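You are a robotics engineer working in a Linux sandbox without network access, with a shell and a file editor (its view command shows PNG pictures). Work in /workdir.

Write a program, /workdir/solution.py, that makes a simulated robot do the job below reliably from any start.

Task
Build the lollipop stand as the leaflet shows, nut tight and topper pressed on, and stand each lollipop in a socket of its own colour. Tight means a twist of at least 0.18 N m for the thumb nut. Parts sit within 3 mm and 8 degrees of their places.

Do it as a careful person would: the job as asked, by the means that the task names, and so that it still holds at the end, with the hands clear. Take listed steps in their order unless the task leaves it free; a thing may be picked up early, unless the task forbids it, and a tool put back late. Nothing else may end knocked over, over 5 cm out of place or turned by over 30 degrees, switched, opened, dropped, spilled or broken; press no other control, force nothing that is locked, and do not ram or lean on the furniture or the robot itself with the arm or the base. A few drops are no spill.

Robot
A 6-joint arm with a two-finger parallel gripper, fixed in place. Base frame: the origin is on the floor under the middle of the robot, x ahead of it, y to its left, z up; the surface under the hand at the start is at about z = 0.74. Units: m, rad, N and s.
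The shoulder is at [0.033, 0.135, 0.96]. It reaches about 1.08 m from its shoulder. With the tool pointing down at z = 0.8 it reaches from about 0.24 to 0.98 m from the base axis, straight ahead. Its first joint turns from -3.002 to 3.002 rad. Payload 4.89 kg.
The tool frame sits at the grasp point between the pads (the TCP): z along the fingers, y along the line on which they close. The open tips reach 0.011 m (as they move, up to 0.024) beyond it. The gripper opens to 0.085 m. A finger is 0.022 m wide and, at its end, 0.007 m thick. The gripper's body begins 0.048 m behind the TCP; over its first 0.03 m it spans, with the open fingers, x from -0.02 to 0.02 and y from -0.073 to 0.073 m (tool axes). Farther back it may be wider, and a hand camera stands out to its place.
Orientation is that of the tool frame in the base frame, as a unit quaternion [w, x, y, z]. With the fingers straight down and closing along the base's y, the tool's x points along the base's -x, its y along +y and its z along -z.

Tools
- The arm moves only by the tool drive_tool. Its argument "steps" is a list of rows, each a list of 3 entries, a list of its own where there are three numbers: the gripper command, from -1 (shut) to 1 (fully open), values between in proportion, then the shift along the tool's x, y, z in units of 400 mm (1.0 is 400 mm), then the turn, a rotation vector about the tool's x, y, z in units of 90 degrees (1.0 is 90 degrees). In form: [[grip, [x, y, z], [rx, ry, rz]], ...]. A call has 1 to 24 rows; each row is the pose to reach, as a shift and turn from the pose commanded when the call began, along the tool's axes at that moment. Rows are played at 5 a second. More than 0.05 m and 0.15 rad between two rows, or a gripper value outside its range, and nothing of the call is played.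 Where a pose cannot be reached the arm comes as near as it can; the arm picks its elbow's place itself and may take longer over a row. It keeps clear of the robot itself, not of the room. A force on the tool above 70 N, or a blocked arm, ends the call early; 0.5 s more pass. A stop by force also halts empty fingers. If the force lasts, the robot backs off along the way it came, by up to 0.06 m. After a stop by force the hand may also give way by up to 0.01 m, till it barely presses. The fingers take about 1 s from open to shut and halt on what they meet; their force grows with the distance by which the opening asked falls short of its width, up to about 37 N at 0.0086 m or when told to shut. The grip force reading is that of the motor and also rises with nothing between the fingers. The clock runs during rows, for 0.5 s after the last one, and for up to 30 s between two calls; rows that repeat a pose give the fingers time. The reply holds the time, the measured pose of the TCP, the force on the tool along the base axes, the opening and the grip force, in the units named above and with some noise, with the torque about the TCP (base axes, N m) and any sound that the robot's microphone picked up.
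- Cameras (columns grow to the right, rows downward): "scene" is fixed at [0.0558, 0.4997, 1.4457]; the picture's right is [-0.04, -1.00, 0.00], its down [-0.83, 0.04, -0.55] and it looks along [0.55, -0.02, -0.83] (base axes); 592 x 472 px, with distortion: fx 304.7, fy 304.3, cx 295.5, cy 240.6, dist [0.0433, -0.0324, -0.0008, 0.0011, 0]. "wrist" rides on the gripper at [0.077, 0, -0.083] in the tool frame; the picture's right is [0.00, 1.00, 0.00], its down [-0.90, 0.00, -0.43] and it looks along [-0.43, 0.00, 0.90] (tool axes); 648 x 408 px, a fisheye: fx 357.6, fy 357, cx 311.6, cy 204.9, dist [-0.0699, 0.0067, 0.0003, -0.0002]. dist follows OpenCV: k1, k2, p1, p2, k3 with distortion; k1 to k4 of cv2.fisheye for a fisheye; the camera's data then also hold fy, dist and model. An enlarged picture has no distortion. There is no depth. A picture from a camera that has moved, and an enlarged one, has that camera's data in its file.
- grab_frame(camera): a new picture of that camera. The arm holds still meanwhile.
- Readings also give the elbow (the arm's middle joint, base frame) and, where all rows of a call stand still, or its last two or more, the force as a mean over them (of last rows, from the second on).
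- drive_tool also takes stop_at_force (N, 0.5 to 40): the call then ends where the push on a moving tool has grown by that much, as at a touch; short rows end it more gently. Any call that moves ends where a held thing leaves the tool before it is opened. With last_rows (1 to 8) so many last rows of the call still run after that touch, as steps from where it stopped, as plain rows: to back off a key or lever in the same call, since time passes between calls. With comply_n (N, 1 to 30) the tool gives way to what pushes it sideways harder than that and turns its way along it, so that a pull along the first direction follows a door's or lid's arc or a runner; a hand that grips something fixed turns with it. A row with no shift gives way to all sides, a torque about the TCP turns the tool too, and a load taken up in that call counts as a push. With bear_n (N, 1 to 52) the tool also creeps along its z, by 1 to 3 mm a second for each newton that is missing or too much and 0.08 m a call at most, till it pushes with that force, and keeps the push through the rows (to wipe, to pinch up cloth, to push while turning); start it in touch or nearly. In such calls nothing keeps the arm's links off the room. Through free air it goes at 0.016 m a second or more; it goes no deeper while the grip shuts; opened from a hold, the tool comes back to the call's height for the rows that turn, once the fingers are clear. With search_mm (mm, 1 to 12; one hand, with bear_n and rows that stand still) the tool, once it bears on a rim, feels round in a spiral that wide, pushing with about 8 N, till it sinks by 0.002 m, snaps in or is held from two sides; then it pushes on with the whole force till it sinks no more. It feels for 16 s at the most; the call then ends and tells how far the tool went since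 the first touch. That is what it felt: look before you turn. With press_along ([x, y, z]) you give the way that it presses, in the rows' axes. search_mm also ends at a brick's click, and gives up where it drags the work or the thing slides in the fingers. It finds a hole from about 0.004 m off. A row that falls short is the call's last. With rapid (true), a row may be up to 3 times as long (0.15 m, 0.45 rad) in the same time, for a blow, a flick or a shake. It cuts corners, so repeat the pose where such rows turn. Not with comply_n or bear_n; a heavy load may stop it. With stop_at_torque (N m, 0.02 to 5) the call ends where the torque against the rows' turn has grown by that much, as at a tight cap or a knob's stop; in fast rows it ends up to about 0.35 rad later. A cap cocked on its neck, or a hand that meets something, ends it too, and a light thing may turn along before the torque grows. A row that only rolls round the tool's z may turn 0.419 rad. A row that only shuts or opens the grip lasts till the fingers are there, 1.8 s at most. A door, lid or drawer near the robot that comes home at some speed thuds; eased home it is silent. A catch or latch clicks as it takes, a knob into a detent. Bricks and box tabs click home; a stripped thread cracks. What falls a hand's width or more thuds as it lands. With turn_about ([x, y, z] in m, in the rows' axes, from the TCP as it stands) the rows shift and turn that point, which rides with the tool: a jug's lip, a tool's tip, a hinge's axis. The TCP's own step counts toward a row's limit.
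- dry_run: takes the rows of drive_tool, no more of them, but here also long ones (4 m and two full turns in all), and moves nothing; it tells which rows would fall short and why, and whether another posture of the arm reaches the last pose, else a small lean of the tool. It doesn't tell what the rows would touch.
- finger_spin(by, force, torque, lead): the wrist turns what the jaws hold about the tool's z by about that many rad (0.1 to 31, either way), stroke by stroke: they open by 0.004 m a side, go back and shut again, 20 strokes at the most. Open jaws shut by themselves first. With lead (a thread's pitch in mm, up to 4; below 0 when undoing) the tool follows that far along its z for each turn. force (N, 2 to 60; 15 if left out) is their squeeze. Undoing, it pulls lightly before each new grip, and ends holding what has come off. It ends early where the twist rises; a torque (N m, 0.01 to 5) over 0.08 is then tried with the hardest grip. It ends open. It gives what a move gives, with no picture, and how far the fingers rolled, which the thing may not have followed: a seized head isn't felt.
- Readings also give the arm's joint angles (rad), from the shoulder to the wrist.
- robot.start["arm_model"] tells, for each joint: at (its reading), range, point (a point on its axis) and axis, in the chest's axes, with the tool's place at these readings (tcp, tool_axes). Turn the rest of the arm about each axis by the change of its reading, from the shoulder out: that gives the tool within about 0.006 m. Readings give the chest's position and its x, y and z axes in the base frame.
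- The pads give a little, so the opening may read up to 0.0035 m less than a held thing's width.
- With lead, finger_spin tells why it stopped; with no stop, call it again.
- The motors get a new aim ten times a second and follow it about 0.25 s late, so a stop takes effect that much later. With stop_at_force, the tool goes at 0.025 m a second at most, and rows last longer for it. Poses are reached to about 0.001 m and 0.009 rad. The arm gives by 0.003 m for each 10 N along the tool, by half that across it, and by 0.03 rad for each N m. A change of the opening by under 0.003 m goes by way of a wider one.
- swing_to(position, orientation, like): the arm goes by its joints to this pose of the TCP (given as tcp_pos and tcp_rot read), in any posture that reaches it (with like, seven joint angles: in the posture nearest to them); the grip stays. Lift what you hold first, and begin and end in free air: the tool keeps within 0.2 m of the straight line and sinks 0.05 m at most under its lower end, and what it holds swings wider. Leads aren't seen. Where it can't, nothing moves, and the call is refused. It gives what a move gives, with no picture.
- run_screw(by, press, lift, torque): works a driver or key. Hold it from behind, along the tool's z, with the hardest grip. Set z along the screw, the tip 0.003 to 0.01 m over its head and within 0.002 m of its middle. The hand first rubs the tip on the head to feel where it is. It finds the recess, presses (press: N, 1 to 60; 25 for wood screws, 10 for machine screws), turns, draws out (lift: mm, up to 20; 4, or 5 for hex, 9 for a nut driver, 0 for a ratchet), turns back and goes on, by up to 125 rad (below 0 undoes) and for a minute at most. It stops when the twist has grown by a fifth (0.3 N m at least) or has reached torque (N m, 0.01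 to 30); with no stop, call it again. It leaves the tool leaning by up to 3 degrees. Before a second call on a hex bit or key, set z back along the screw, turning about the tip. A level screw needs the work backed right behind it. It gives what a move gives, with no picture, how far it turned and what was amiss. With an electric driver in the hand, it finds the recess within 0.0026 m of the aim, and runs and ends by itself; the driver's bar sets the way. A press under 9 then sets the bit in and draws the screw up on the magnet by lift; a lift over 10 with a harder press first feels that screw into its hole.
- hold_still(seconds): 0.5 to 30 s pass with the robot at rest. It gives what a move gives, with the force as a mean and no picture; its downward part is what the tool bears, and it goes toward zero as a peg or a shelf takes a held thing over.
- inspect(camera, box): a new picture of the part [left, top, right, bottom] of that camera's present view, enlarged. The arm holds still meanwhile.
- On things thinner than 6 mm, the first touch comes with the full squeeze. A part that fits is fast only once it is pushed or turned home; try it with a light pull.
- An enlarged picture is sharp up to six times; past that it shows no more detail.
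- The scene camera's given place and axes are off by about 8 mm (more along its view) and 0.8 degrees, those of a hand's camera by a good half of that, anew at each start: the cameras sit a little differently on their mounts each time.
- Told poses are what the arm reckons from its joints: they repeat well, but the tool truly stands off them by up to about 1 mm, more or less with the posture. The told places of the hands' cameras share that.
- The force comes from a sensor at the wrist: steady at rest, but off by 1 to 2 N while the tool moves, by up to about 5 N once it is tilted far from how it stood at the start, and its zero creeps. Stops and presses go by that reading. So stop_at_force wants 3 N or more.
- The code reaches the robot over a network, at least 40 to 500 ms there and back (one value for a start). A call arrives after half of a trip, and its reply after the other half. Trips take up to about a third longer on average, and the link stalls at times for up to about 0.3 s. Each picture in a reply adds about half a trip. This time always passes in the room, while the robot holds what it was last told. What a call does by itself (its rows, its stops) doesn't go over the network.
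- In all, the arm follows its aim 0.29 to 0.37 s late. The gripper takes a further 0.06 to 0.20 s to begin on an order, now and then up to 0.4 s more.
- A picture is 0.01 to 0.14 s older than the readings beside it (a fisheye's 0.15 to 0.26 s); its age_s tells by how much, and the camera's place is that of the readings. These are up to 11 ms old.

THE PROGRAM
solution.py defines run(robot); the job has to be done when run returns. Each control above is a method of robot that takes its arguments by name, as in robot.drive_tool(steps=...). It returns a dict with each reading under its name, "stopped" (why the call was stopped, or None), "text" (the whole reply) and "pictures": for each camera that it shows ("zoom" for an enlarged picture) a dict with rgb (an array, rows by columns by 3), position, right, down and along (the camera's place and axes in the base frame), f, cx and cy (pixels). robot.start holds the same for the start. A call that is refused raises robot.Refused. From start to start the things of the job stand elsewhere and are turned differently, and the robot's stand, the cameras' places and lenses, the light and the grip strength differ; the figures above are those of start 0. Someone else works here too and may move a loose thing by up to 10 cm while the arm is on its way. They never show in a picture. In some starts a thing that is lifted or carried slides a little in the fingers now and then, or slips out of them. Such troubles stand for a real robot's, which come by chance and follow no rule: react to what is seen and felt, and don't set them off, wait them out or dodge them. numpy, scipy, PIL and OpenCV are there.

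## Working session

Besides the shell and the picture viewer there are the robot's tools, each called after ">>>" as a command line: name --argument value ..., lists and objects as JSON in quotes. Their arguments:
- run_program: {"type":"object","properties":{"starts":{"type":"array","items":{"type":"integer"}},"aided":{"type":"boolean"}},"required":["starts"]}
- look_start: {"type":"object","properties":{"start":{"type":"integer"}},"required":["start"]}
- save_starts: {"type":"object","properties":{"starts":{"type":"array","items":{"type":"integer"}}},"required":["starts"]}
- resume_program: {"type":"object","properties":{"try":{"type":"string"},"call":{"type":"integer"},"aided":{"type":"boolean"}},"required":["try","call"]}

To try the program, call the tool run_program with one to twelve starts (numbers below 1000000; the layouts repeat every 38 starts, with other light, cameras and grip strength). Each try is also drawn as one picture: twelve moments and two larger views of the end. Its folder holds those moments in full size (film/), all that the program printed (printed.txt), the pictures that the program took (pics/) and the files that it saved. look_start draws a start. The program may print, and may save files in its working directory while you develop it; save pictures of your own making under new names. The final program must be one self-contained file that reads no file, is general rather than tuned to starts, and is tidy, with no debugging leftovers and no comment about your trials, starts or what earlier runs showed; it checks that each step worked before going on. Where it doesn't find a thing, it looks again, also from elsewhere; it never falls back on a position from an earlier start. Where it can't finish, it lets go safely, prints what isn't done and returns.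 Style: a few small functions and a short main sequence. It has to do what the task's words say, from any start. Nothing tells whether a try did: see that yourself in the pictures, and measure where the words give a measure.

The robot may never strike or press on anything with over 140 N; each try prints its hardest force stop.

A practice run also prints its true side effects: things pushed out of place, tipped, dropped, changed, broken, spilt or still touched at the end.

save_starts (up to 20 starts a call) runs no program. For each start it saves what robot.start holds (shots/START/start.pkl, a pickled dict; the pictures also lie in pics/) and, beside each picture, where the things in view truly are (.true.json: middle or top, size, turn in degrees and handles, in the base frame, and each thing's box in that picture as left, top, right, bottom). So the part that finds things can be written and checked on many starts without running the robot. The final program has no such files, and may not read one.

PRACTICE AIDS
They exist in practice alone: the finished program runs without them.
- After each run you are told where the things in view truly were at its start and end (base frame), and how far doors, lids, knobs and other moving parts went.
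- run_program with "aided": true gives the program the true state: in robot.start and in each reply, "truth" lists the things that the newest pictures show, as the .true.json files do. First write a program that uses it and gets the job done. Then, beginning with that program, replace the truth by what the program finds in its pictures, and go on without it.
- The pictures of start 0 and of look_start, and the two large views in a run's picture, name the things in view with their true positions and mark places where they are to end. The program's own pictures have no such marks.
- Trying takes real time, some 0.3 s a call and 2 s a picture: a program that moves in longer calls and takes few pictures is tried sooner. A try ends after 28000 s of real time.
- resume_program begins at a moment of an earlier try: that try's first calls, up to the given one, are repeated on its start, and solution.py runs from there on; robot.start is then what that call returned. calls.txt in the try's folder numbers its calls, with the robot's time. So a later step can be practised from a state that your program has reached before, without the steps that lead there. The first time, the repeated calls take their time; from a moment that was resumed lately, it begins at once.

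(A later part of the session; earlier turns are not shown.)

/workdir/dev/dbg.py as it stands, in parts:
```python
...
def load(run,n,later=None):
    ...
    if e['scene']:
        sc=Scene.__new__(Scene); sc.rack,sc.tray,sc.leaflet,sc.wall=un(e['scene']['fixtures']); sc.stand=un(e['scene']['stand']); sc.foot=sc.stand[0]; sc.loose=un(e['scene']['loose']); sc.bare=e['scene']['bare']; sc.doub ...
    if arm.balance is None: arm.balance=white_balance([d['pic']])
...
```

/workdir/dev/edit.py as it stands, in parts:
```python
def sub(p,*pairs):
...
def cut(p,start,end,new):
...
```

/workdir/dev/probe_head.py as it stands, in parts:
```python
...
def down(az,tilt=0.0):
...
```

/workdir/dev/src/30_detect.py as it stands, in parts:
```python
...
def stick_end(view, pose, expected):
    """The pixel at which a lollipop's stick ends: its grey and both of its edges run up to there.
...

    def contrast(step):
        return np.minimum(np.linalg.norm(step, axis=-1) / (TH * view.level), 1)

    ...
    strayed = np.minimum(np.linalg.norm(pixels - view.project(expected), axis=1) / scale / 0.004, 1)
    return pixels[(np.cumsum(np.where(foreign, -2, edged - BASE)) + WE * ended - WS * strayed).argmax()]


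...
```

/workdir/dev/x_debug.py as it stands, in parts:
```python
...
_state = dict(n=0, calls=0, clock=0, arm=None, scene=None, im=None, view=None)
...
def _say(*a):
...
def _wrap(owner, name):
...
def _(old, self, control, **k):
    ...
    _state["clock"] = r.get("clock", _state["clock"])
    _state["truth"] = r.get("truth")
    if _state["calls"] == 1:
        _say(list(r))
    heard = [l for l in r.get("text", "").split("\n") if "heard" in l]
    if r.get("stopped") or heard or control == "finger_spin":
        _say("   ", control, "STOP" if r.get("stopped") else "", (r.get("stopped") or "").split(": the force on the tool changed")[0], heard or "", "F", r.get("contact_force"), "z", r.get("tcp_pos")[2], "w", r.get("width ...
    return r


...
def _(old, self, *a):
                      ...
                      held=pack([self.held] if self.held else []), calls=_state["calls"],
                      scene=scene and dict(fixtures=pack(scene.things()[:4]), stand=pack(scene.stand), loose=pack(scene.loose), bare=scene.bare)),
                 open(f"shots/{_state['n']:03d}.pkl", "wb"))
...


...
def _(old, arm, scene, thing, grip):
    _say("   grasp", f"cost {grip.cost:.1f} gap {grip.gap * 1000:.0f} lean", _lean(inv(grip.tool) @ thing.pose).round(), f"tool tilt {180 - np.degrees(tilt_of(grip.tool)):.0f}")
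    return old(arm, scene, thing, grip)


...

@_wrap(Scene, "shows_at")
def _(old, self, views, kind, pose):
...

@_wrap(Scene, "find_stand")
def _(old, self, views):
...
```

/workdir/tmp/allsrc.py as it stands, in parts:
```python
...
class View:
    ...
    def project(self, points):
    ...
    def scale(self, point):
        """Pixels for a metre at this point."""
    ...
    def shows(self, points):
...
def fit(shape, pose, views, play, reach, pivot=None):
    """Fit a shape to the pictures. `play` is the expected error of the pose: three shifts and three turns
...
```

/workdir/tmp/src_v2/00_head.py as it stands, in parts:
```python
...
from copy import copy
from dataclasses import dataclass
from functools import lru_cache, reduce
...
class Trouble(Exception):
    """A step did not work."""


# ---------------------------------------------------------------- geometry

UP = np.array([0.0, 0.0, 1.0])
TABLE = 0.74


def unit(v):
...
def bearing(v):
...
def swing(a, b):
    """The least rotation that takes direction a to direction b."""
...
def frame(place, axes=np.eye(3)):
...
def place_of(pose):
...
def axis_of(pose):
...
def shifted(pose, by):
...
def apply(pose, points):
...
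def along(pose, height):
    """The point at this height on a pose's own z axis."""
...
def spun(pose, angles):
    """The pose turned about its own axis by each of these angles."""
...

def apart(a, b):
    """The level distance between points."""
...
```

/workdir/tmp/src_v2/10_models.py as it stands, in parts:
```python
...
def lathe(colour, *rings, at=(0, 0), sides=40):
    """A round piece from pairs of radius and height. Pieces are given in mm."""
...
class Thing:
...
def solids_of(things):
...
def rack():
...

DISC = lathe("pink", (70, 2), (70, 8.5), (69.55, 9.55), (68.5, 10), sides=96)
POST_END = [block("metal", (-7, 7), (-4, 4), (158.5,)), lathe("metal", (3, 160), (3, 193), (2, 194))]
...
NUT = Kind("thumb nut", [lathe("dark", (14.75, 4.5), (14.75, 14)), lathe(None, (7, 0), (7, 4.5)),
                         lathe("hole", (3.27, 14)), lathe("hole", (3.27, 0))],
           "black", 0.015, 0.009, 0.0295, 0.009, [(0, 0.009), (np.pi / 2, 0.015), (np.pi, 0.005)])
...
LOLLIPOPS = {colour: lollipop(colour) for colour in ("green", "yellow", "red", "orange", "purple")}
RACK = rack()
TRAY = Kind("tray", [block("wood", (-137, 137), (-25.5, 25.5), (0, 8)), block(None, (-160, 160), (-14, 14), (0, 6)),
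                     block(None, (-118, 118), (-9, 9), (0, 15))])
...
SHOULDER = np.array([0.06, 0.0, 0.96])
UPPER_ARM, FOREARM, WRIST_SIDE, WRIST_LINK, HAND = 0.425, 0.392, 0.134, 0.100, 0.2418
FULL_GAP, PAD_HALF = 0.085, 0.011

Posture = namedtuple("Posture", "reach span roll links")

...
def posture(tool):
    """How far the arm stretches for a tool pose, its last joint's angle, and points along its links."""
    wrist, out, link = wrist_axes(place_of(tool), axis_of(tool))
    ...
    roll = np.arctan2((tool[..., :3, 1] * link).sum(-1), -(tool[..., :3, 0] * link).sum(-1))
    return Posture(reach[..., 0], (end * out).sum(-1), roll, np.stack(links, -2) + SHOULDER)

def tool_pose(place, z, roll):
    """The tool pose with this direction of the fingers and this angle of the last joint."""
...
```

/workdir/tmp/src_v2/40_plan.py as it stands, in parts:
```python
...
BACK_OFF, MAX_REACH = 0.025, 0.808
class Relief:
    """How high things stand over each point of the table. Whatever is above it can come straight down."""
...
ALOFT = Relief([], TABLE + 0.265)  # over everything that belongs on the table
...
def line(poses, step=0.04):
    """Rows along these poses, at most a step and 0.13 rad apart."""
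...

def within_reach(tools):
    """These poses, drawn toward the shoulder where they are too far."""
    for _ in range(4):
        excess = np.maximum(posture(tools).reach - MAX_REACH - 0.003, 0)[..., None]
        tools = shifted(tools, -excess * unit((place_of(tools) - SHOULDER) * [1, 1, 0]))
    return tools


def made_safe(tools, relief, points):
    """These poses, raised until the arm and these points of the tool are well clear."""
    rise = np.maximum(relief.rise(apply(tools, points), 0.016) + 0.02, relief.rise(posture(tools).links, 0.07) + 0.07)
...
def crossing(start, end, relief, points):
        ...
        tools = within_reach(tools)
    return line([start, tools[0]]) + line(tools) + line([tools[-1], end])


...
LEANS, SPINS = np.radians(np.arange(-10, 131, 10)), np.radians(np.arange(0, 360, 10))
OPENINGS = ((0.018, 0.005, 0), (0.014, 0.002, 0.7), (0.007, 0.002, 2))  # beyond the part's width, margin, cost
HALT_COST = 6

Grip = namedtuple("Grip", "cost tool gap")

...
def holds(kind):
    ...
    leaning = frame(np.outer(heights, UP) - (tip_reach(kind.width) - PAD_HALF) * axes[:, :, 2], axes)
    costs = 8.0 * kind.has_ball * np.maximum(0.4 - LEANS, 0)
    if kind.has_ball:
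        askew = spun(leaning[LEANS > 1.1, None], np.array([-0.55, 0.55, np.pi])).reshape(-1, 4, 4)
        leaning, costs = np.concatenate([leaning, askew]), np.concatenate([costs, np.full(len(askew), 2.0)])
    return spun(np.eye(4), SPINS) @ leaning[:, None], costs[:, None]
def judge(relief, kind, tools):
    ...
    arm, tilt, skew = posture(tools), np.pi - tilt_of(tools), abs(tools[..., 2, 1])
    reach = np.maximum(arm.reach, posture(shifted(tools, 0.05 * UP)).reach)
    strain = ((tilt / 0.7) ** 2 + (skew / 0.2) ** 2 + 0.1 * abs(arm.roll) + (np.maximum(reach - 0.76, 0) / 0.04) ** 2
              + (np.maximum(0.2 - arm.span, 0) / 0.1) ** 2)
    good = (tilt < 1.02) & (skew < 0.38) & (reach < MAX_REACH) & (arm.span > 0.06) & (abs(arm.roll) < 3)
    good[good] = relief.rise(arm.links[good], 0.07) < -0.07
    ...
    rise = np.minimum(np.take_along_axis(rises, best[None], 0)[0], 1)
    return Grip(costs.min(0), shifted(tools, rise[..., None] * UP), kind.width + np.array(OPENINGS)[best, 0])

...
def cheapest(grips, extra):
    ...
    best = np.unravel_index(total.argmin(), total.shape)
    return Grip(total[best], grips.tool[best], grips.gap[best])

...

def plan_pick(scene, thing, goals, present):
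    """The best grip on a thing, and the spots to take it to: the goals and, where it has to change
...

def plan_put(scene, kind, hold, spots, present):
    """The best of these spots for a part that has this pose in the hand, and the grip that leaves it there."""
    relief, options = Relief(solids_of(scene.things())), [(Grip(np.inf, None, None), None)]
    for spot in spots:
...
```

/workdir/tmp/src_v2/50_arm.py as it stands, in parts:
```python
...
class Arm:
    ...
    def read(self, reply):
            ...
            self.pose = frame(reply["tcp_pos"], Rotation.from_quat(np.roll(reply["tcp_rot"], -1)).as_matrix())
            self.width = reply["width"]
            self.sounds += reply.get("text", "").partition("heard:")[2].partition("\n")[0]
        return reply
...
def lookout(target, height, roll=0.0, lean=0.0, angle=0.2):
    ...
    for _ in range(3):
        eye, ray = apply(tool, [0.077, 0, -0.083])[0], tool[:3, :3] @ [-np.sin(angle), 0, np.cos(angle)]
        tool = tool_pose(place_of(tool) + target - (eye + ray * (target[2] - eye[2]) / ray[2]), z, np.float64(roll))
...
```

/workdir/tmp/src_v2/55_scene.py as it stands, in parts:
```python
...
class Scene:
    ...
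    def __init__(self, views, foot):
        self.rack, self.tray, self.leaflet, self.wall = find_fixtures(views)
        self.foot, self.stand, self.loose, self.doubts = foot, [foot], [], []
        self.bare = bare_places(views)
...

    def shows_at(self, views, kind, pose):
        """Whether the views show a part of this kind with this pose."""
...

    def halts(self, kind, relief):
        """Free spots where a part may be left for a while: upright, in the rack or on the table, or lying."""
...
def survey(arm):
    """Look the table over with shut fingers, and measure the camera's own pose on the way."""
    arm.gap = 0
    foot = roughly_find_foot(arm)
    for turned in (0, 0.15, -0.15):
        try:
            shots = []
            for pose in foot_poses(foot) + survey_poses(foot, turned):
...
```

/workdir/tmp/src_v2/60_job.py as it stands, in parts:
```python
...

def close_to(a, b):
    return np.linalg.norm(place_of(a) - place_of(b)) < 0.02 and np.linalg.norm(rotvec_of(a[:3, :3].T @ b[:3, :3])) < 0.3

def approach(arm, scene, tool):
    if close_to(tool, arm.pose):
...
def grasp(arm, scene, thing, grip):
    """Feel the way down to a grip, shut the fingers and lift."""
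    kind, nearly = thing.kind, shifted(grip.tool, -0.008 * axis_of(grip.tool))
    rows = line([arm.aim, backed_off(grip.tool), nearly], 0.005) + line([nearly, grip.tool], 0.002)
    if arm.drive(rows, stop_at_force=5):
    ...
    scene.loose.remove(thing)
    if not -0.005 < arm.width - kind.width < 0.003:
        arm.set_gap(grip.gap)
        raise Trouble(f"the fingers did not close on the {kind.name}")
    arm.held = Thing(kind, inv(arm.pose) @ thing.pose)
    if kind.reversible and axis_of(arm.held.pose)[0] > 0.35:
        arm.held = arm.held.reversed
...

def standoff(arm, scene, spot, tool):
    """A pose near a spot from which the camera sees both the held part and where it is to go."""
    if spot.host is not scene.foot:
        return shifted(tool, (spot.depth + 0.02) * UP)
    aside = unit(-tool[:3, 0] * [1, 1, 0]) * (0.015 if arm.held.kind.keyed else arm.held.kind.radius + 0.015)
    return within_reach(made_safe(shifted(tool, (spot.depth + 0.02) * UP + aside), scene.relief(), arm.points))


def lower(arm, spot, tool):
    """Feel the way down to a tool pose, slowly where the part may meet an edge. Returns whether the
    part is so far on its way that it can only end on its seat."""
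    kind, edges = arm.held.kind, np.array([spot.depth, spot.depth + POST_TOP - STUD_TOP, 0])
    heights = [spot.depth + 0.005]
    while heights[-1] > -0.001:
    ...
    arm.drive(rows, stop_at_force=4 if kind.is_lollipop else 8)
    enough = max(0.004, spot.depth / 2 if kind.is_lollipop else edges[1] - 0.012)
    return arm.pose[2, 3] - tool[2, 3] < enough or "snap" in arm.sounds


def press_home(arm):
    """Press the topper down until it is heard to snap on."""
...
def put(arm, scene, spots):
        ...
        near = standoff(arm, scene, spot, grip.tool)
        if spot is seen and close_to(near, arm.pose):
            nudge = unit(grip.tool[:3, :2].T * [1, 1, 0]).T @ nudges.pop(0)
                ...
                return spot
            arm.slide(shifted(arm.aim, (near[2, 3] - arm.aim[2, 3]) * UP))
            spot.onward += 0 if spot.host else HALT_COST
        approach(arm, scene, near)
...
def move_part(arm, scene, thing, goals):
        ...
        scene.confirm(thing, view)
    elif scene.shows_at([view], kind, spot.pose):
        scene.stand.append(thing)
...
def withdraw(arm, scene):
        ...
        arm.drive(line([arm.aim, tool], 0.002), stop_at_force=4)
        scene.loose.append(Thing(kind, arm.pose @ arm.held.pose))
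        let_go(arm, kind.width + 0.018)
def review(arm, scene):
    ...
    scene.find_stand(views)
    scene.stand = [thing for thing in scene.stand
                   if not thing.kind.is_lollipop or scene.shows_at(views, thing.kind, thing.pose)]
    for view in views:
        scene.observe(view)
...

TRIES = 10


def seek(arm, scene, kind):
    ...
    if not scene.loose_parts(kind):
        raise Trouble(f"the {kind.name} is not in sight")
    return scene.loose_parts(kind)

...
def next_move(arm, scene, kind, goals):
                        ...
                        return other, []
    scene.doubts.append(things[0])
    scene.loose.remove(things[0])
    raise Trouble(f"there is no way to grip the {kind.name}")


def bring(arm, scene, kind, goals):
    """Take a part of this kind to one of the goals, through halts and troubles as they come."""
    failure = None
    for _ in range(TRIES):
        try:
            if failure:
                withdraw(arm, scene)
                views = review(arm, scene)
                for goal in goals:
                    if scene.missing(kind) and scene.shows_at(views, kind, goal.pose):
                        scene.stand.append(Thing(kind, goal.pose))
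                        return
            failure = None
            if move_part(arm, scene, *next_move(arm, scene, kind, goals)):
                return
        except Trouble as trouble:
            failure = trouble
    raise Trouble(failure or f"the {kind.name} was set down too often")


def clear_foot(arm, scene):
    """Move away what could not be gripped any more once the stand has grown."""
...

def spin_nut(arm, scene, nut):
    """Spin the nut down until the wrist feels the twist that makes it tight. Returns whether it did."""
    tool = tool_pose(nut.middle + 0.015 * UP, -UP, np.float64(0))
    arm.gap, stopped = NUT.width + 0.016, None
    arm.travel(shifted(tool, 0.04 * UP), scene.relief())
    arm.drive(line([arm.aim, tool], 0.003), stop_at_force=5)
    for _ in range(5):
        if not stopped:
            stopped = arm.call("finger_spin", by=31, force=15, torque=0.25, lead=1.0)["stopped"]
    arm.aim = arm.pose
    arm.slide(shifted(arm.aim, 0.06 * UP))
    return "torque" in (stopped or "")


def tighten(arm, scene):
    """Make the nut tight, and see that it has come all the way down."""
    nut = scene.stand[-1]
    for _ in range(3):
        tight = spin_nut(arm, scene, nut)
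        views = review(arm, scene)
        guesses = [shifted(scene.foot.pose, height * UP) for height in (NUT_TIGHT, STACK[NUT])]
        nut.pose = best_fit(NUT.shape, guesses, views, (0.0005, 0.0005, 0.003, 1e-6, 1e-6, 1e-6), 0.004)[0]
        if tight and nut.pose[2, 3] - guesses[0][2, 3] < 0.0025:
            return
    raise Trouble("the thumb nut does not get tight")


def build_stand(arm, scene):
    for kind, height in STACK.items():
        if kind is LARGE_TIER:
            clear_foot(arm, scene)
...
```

```bash
cd /workdir/dev; python3 - <<'EOF'
from edit import *
sub('30_detect.py',('(TH * view.level)','(0.25 * view.level)'),('edged - BASE)) + WE * ended - WS * strayed','edged - 0.45)) + 3 * ended - 4 * strayed'))
sub('00_head.py',('from dataclasses import dataclass','from dataclasses import dataclass, replace'),
('''    """A step did not work."""
''','''    """A step did not work."""
    tries = 1  # how many tries it uses up


class DeadEnd(Trouble):
    """A step did not work, and trying again is not likely to help."""
    tries = 4
'''),
('''def apart(a, b):''','''def close_to(a, b, distance=0.02):
    """Whether poses are within this distance and 0.3 rad of each other."""
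    alike = (a[..., :3, :3] * b[..., :3, :3]).sum((-1, -2)) > 1 + 2 * np.cos(0.3)
    return alike & (np.linalg.norm(place_of(a) - place_of(b), axis=-1) < distance)


def apart(a, b):'''))
sub('10_models.py',('"reach span roll links"','"reach room roll links"'),
('''    """How far the arm stretches for a tool pose, its last joint's angle, and points along its links."""''',
 '''    """For a tool pose: how far the arm stretches, how much nearer the tool could come before the elbow
    folds up or meets the robot's body, the last joint's angle, and points along the links."""'''),
('''    return Posture(reach[..., 0], (end * out).sum(-1), roll, np.stack(links, -2) + SHOULDER)''',
 '''    lean = np.arctan2((elbow * out).sum(-1), elbow[..., 2])
    least_lean = np.interp(bearing(out), [0.2, 0.55, 1.2, 2], [-0.7, -0.25, -0.23, 0])
    room = np.min([UPPER_ARM * (lean - least_lean), reach[..., 0] - 0.17, (end * out).sum(-1) - 0.06], 0)
    return Posture(reach[..., 0], room, roll, np.stack(links, -2) + SHOULDER)'''),
('''RACK = rack()
''','''BY_THE_STICK = {kind: [replace(kind, width=STICK, grip=grip) for grip in (0.044, 0.025)] for kind in LOLLIPOPS.values()}
RACK = rack()
'''),
('''DISC = lathe(''','''STICK = 0.004
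DISC = lathe('''),
('FULL_GAP, PAD_HALF = 0.085, 0.011\n','FULL_GAP, PAD_HALF = 0.085, 0.011\nEYE = np.array([0.077, 0, -0.083])  # the camera in the tool\'s frame\n'))
sub('50_arm.py',('apply(tool, [0.077, 0, -0.083])[0]','apply(tool, EYE)[0]'),
('''            self.width = reply["width"]
''','''            self.width, self.torque = reply["width"], reply["wrist_torque"][2]
'''))
cut('40_plan.py','def within_reach(','def made_safe(','''def within_reach(tools):
    """These poses, drawn toward the shoulder where they are too far and away from it where too near."""
    for _ in range(5):
        arm = posture(tools)
        outward = np.maximum(-arm.room, 0) - np.maximum(arm.reach - MAX_REACH - 0.003, 0)
        tools = shifted(tools, outward[..., None] * unit((place_of(tools) - SHOULDER) * [1, 1, 0]))
    return tools


''')
sub('40_plan.py',('''    return line([start, tools[0]]) + line(tools) + line([tools[-1], end])
''','''    up, down = (within_reach(shifted(low, np.linspace(0, high[2, 3] - low[2, 3], 8)[1:, None] * UP))
                for low, high in ((start, tools[0]), (end, tools[-1])))
    return line([start, *up, tools[0]]) + line(tools) + line([tools[-1], *down[::-1], end])
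'''),
('Grip = namedtuple("Grip", "cost tool gap")','Grip = namedtuple("Grip", "cost tool gap kind")'),
('''    costs = 8.0 * kind.has_ball * np.maximum(0.4 - LEANS, 0)
    if kind.has_ball:
        askew = spun(leaning[LEANS > 1.1, None], np.array([-0.55, 0.55, np.pi])).reshape(-1, 4, 4)
''','''    costs = np.where((kind.width == STICK) & (LEANS < 1.1), np.inf, 8 * kind.has_ball * np.maximum(0.4 - LEANS, 0))
    if kind.has_ball:
        skews = np.array([np.pi] if kind.width == STICK else [-0.55, 0.55, np.pi])
        askew = spun(leaning[LEANS > 1.1, None], skews).reshape(-1, 4, 4)
'''),
('''    reach = np.maximum(arm.reach, posture(shifted(tools, 0.05 * UP)).reach)
''','''    raised = posture(shifted(tools, 0.06 * UP))
    reach, room = np.maximum(arm.reach, raised.reach), np.minimum(arm.room, raised.room)
'''),
('(np.maximum(0.2 - arm.span, 0) / 0.1) ** 2)','(np.maximum(0.06 - room, 0) / 0.04) ** 2)'),
('(arm.span > 0.06)','(room > 0)'),
('kind.width + np.array(OPENINGS)[best, 0])','kind.width + np.array(OPENINGS)[best, 0], kind)'),
('return Grip(total[best], grips.tool[best], grips.gap[best])','return Grip(total[best], grips.tool[best], grips.gap[best], grips.kind)'),
('[(Grip(np.inf, None, None), None)]','[(Grip(np.inf, None, None, kind), None)]'))
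cut('40_plan.py','def plan_pick(','def plan_put(','''def plan_route(scene, thing, obstacles, goals, present):
    """The best grip on a thing, and the spots to take it to: the goals and, where it has to change
    its hold on the way, halts. Without goals, any halt will do."""
    kind, relief, picks = thing.kind, Relief(obstacles), pick_options(thing, obstacles)
    onward = reduce(np.minimum, [cost_of_spot(relief, kind, goal) for goal in goals], np.inf)
    direct = cheapest(picks, onward).cost <= picks.cost.min() + HALT_COST + 2
    halts = [] if direct else scene.halts(kind, relief)
    costs = [cost_of_spot(relief, kind, halt) for halt in halts]
    for _ in range(3):
        for halt, cost in zip(halts, costs):
            halt.onward = HALT_COST + (cost + holds(kind)[1] + (onward if goals else 0)).min()
            onward = np.minimum(onward, cost + halt.onward)
    failures = sum(close_to(picks.tool, tool) for tool in scene.failed_grips)
    return cheapest(picks, onward + effort(picks.tool, present) + 20 * failures), goals + halts


def plan_pick(scene, thing, goals, present):
    """The best route for a thing. A lollipop whose ball is hemmed in is first lifted out by its stick."""
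    obstacles = solids_of(scene.things(but=thing))
    plans = [plan_route(scene, thing, obstacles, goals, present)]
    for kind in BY_THE_STICK.get(thing.kind, []) if plans[0][0].cost > 30 else []:
        grip, halts = plan_route(scene, Thing(kind, thing.pose), obstacles, [], present)
        plans.append((grip._replace(cost=grip.cost + 20), halts))
    return min(plans, key=lambda plan: plan[0].cost)


''')
sub('55_scene.py',('self.foot, self.stand, self.loose, self.doubts = foot, [foot], [], []','self.foot, self.stand, self.loose, self.doubts, self.failed_grips = foot, [foot], [], [], []'))
cut('55_scene.py','    def shows_at(','    def halts(','''    def shows(self, thing, views):
        """Whether the views show a part in its place on the stand. A lollipop may lean in its socket."""
        shape = [piece._replace(colour=None) if piece.colour == "grey" else piece
                 for piece in self.shape_among([thing], thing.pose)]
        lean, reach = (0.05, 0.007) if thing.kind.is_lollipop else (0.01, 0.004)
        return fit(shape, thing.pose, views, (0.001, 0.001, 0.001, lean, lean, 0.05), reach)[1] > 0.5

''')
cut('60_job.py','def close_to(','def approach(','')
sub('60_job.py',('''    kind, nearly = thing.kind, shifted(grip.tool, -0.008 * axis_of(grip.tool))
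''','''    kind, nearly = grip.kind, shifted(grip.tool, -0.008 * axis_of(grip.tool))
    scene.failed_grips.append(grip.tool)
'''),
('''    arm.held = Thing(kind, inv(arm.pose) @ thing.pose)
''','''    scene.failed_grips.pop()
    arm.held = Thing(kind, inv(arm.pose) @ thing.pose)
'''),
('if not -0.005 < arm.width - kind.width < 0.003:','if not max(kind.width - 0.005, kind.width / 2) < arm.width < kind.width + 0.003:'))
cut('60_job.py','def standoff(','def lower(','''def standoff(arm, scene, spot, tool):
    """A pose near a spot from which the camera sees both the held part and where it is to go. Over a
    tier, it sees the end of a stick against the socket's colour."""
    if spot.host in (None, scene.rack):
        return shifted(tool, (spot.depth + 0.03) * UP)
    if spot.host is not scene.foot:
        sight = apply(tool, EYE)[0] - place_of(spot.pose)
        return shifted(tool, (spot.depth - 0.006) * UP + 0.02 * sight / sight[2])
    aside = unit(-tool[:3, 0] * [1, 1, 0]) * (0.015 if arm.held.kind.keyed else arm.held.kind.radius + 0.015)
    return within_reach(made_safe(shifted(tool, (spot.depth + 0.02) * UP + aside), scene.relief(), arm.points))


''')
sub('60_job.py',('''def press_home(arm):''','''def runs_into_socket(arm, spot):
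    """Whether the held lollipop's stick is seen to end in the socket's mouth, rather than beside it."""
    view, bottom, mouth = arm.look(NEAR), place_of(spot.pose), along(spot.pose, spot.depth)
    head = Thing(arm.held.kind, arm.pose @ arm.held.pose).middle
    end = stick_end(view, frame(bottom, swing(UP, head - bottom)), mouth)
    beyond = (end - view.project(mouth)) @ unit(view.project(bottom) - view.project(mouth)) / view.scale(mouth)
    return -0.002 < beyond < 0.007


def press_home(arm):'''),
('''    enough = max(0.004, spot.depth / 2 if kind.is_lollipop else edges[1] - 0.012)
    return arm.pose[2, 3] - tool[2, 3] < enough or "snap" in arm.sounds
''','''    short = arm.pose[2, 3] - tool[2, 3]
    if kind.is_lollipop and spot.host:
        return short < spot.depth / 2 and runs_into_socket(arm, spot)
    return short < max(0.004, edges[1] - 0.012) or "snap" in arm.sounds
'''),
('if spot is seen and close_to(near, arm.pose):','if spot is seen and close_to(near, arm.pose, 0.005):'),
('''            arm.slide(shifted(arm.aim, (near[2, 3] - arm.aim[2, 3]) * UP))
''','''            arm.slide(shifted(arm.aim, (near[2, 3] - arm.aim[2, 3]) * UP), near)
'''),
('elif scene.shows_at([view], kind, spot.pose):','elif scene.shows(thing, [view]):'),
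('scene.loose.append(Thing(kind, arm.pose @ arm.held.pose))','scene.loose.append(Thing(LOLLIPOPS.get(kind.colour, kind), arm.pose @ arm.held.pose))'),
('''    scene.stand = [thing for thing in scene.stand
                   if not thing.kind.is_lollipop or scene.shows_at(views, thing.kind, thing.pose)]
''','''    scene.stand = [thing for thing in scene.stand if not thing.kind.is_lollipop or scene.shows(thing, views)]
'''),
('''        raise Trouble(f"the {kind.name} is not in sight")
    return scene''','''        raise DeadEnd(f"the {kind.name} is not in sight")
    return scene'''),
('''    scene.doubts.append(things[0])
    scene.loose.remove(things[0])
    raise Trouble(f"there is no way to grip the {kind.name}")
''','''    arm.gap = 0
    arm.travel(lookout(things[0].middle, 1.06), ALOFT)
    scene.confirm(things[0], arm.look())
    raise DeadEnd(f"there is no way to grip the {kind.name}")
'''),
('TRIES = 10\n','TRIES = 12\nTIGHT = 0.25  # N m at the wrist, with a margin for its sensor\n'))
cut('60_job.py','def bring(','def clear_foot(','''def bring(arm, scene, kind, goals):
    """Take a part of this kind to one of the goals, through halts and troubles as they come."""
    failure, tries = None, 0
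    while tries < TRIES:
        try:
            if failure:
                withdraw(arm, scene)
                views = review(arm, scene)
                for thing in (Thing(kind, goal.pose) for goal in goals):
                    if scene.missing(kind) > 0 and scene.shows(thing, views):
                        scene.stand.append(thing)
                        return
            if move_part(arm, scene, *next_move(arm, scene, kind, goals)):
                return
            failure, tries = None, tries + 1
        except Trouble as trouble:
            failure, tries = trouble, tries + trouble.tries
    raise Trouble(failure or f"the {kind.name} was set down too often")


''')
cut('60_job.py','def spin_nut(','def tighten(','''def spin_nut(arm, scene, nut):
    """Spin the nut down its thread until it begins to bear."""
    tool = tool_pose(nut.middle + 0.015 * UP, -UP, np.float64(0))
    arm.gap = NUT.width + 0.016
    arm.travel(shifted(tool, 0.04 * UP), scene.relief())
    arm.drive(line([arm.aim, tool], 0.003), stop_at_force=5)
    for _ in range(4):
        if arm.call("finger_spin", by=31, force=15, torque=0.12, lead=1.0)["stopped"]:
            break
    arm.aim = arm.pose


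def twist_home(arm):
    """Turn the nut on in small steps, pressing so that the stand stays put. Returns whether the
    wrist came to bear the twist that makes it tight."""
    arm.call("hold_still", seconds=0.5)
    idle = arm.torque
    arm.set_gap(0)
    arm.drive(2 * [shifted(arm.aim, -0.002 * UP)])
    for _ in range(40):
        arm.drive(2 * [spun(arm.aim, 0.04)])
        if tight := arm.torque - idle > TIGHT:
            break
    arm.set_gap(NUT.width + 0.016)
    arm.aim = arm.pose
    arm.slide(shifted(arm.aim, 0.06 * UP))
    return tight


''')
sub('60_job.py',('        tight = spin_nut(arm, scene, nut)\n','        spin_nut(arm, scene, nut)\n        tight = twist_home(arm)\n'))
# debug hooks
cut('x_debug.py','@_wrap(Scene, "shows_at")','@_wrap(Scene, "find_stand")','''@_wrap(Scene, "shows")
def _(old, self, thing, views):
    _state["fits"] = []
    r = old(self, thing, views)
    if len(views) == 1 or _state["fits"][-1] < 0.7:
        _say(f"  #{_state['n']} shows", thing.kind.name, r, _state["fits"])
    return r


@_wrap(globals(), "stick_end")
def _(old, view, pose, expected):
    r = old(view, pose, expected)
    _state["beyond"] = (r - view.project(expected)) @ unit(view.project(along(pose, -0.01)) - view.project(along(pose, 0.01))) / view.scale(expected)
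    return r


@_wrap(globals(), "runs_into_socket")
def _(old, arm, spot):
    r = old(arm, spot)
    _say(f"  #{_state['n']}", "in socket" if r else "?? NOT IN SOCKET", spot.host.kind.name, f"{1000 * _state['beyond']:.1f}")
    return r


@_wrap(globals(), "twist_home")
def _(old, arm):
    _state["twists"] = []
    r = old(arm)
    _say("   twist", r, _state["twists"])
    return r


''')
sub('x_debug.py',('''    _state["truth"] = r.get("truth")
''','''    _state["truth"] = r.get("truth")
    _state.setdefault("twists", []).append(r.get("wrist_torque", [0, 0, 0])[2])
    if "out of reach" in r.get("text", ""):
        _say("  ?? SHORT", r["text"].partition("out of reach")[2].partition("\\n")[0])
'''),('_say("   grasp", f"cost','_say("   grasp", "BY STICK" * (grip.kind is not thing.kind), f"cost'))
sub('x_debug.py',('bare=scene.bare)','bare=scene.bare, failed=list(scene.failed_grips))'))
EOF
sed -i 's/sc.doubts=\[\]/sc.doubts=[]; sc.failed_grips=[]/' dbg.py; cd ..; dev/build.sh dev/x_debug.py; cd dev
cat > t_shows.py <<'EOF'
from dbg import *
import re
pos=[];neg=[]
def score(sc,t,views):
    shape=[p._replace(colour=None) if p.colour=="grey" else p for p in sc.shape_among([t],t.pose)]
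    return round(fit(shape,t.pose,views,(0.001,0.001,0.001,.05,.05,0.05),.007)[1],2)
for run in sys.argv[1:]:
    log=open(f'/workdir/runs/{run}/log.txt').read()
    single=[(int(n),k) for n,k in re.findall(r'#(\d+) left (\w+ lollipop) at goal',log)]
    out=[];outn=[]
    for n,k in single:
        arm,sc,v=load(run,n,n+1); t=[t for t in sc.stand if t.kind.name==k][-1]; out.append(score(sc,t,[v]))
        outn+=[score(sc,Thing(kk,s.pose),[v]) for kk,ss in free_sockets(sc.stand,[x for x in sc.stand if x.kind.sockets]).items() for s in ss]
    print(run,'single',out,'neg',sorted(outn)[-4:])
    for n in sorted(set(map(int,re.findall(r'#(\d+) find_stand',log))))[:5]:
        sc=load(run,n,n+1 if glob.glob(f'/workdir/runs/{run}/shots/{n+1:03d}.pkl') else n)[1]; views=[load(run,m)[2] for m in range(n-4,n+1)]
        print('  review',n,[score(sc,t,views) for t in sc.stand if t.kind.is_lollipop],'neg',[score(sc,Thing(kk,s.pose),views) for kk,ss in free_sockets(sc.stand,[x for x in sc.stand if x.kind.sockets]).items() for s in ss])
EOF
python3 t_shows.py 015_start0 015_start1 015_start5 015_start35
```

```text
1892 solution.py
015_start0 single [0.61, 0.75, 0.75, 0.69, 0.94, 0.89, 0.73, 0.78, 0.83, 0.74] neg [0.0, 0.04, 0.04, 0.05]
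  review 40 [] neg [0.0, 0.0, 0.0, 0.0, 0.0, 0.0, 0.2, 0.08, 0.07, 0.0]
  review 53 [] neg [0.0, 0.0, 0.0, 0.0, 0.0, 0.0, 0.17, 0.12, 0.04, 0.0]
  review 58 [] neg [0.0, 0.0, 0.0, 0.0, 0.0, 0.0, 0.08, 0.2, 0.05, 0.0]
  review 103 [0.0, 0.0, 0.0, 0.0, 0.0] neg [0.0, 0.08, 0.24, 0.09, 0.0]
  review 140 [0.0, 0.0, 0.0, 0.0, 0.0, 0.0, 0.68, 0.32, 0.52, 0.57] neg []
015_start1 single [0.77, 0.64, 0.91, 0.8, 0.86, 0.89, 0.78, 0.74] neg [0.0, 0.0, 0.04, 0.05]
  review 45 [] neg [0.0, 0.0, 0.0, 0.0, 0.0, 0.0, 0.0, 0.04, 0.0, 0.0]
  review 70 [0.0, 0.0, 0.08, 0.16, 0.0] neg [0.0, 0.08, 0.0, 0.0, 0.0]
  review 76 [0.0, 0.0, 0.04, 0.16, 0.0] neg [0.0, 0.0, 0.0, 0.0, 0.0]
  review 82 [0.0, 0.0, 0.08, 0.16, 0.0] neg [0.0, 0.0, 0.04, 0.0, 0.0]
  review 88 [0.0, 0.0, 0.04, 0.16, 0.0] neg [0.0, 0.0, 0.04, 0.0, 0.0]
015_start5 single [0.79, 0.89, 0.62, 0.7, 0.68, 0.62, 0.75, 0.64, 0.89, 0.67] neg [0.04, 0.04, 0.07, 0.07]
  review 41 [] neg [0.0, 0.0, 0.0, 0.0, 0.0, 0.0, 0.0, 0.06, 0.07, 0.0]
  review 119 [0.0, 0.0, 0.0, 0.0, 0.0, 0.04, 0.82, 0.14, 0.74] neg [0.14]
  review 133 [0.0, 0.0, 0.0, 0.0, 0.0, 0.04, 0.82, 0.11, 0.84] neg [0.0]
  review 147 [0.0, 0.0, 0.0, 0.0, 0.0, 0.04, 0.82, 0.15, 0.88, 0.46] neg []
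015_start35 single [0.74, 0.82, 0.76, 0.74, 0.63, 0.91, 0.81, 0.77] neg [0.0, 0.0, 0.0, 0.11]
  review 41 [] neg [0.0, 0.0, 0.0, 0.0, 0.0, 0.0, 0.08, 0.0, 0.11, 0.0]
  review 52 [] neg [0.0, 0.0, 0.0, 0.0, 0.0, 0.0, 0.1, 0.0, 0.07, 0.0]
  review 87 [0.0, 0.0, 0.0, 0.04] neg [0.0, 0.0, 0.05, 0.0, 0.05, 0.0]
  review 113 [0.0, 0.0, 0.0, 0.0, 0.12, 0.04, 0.14] neg [0.06, 0.0, 0.0]
  review 149 [0.0, 0.0, 0.0, 0.0, 0.0, 0.04, 0.58, 0.72] neg [0.0, 0.0]
```

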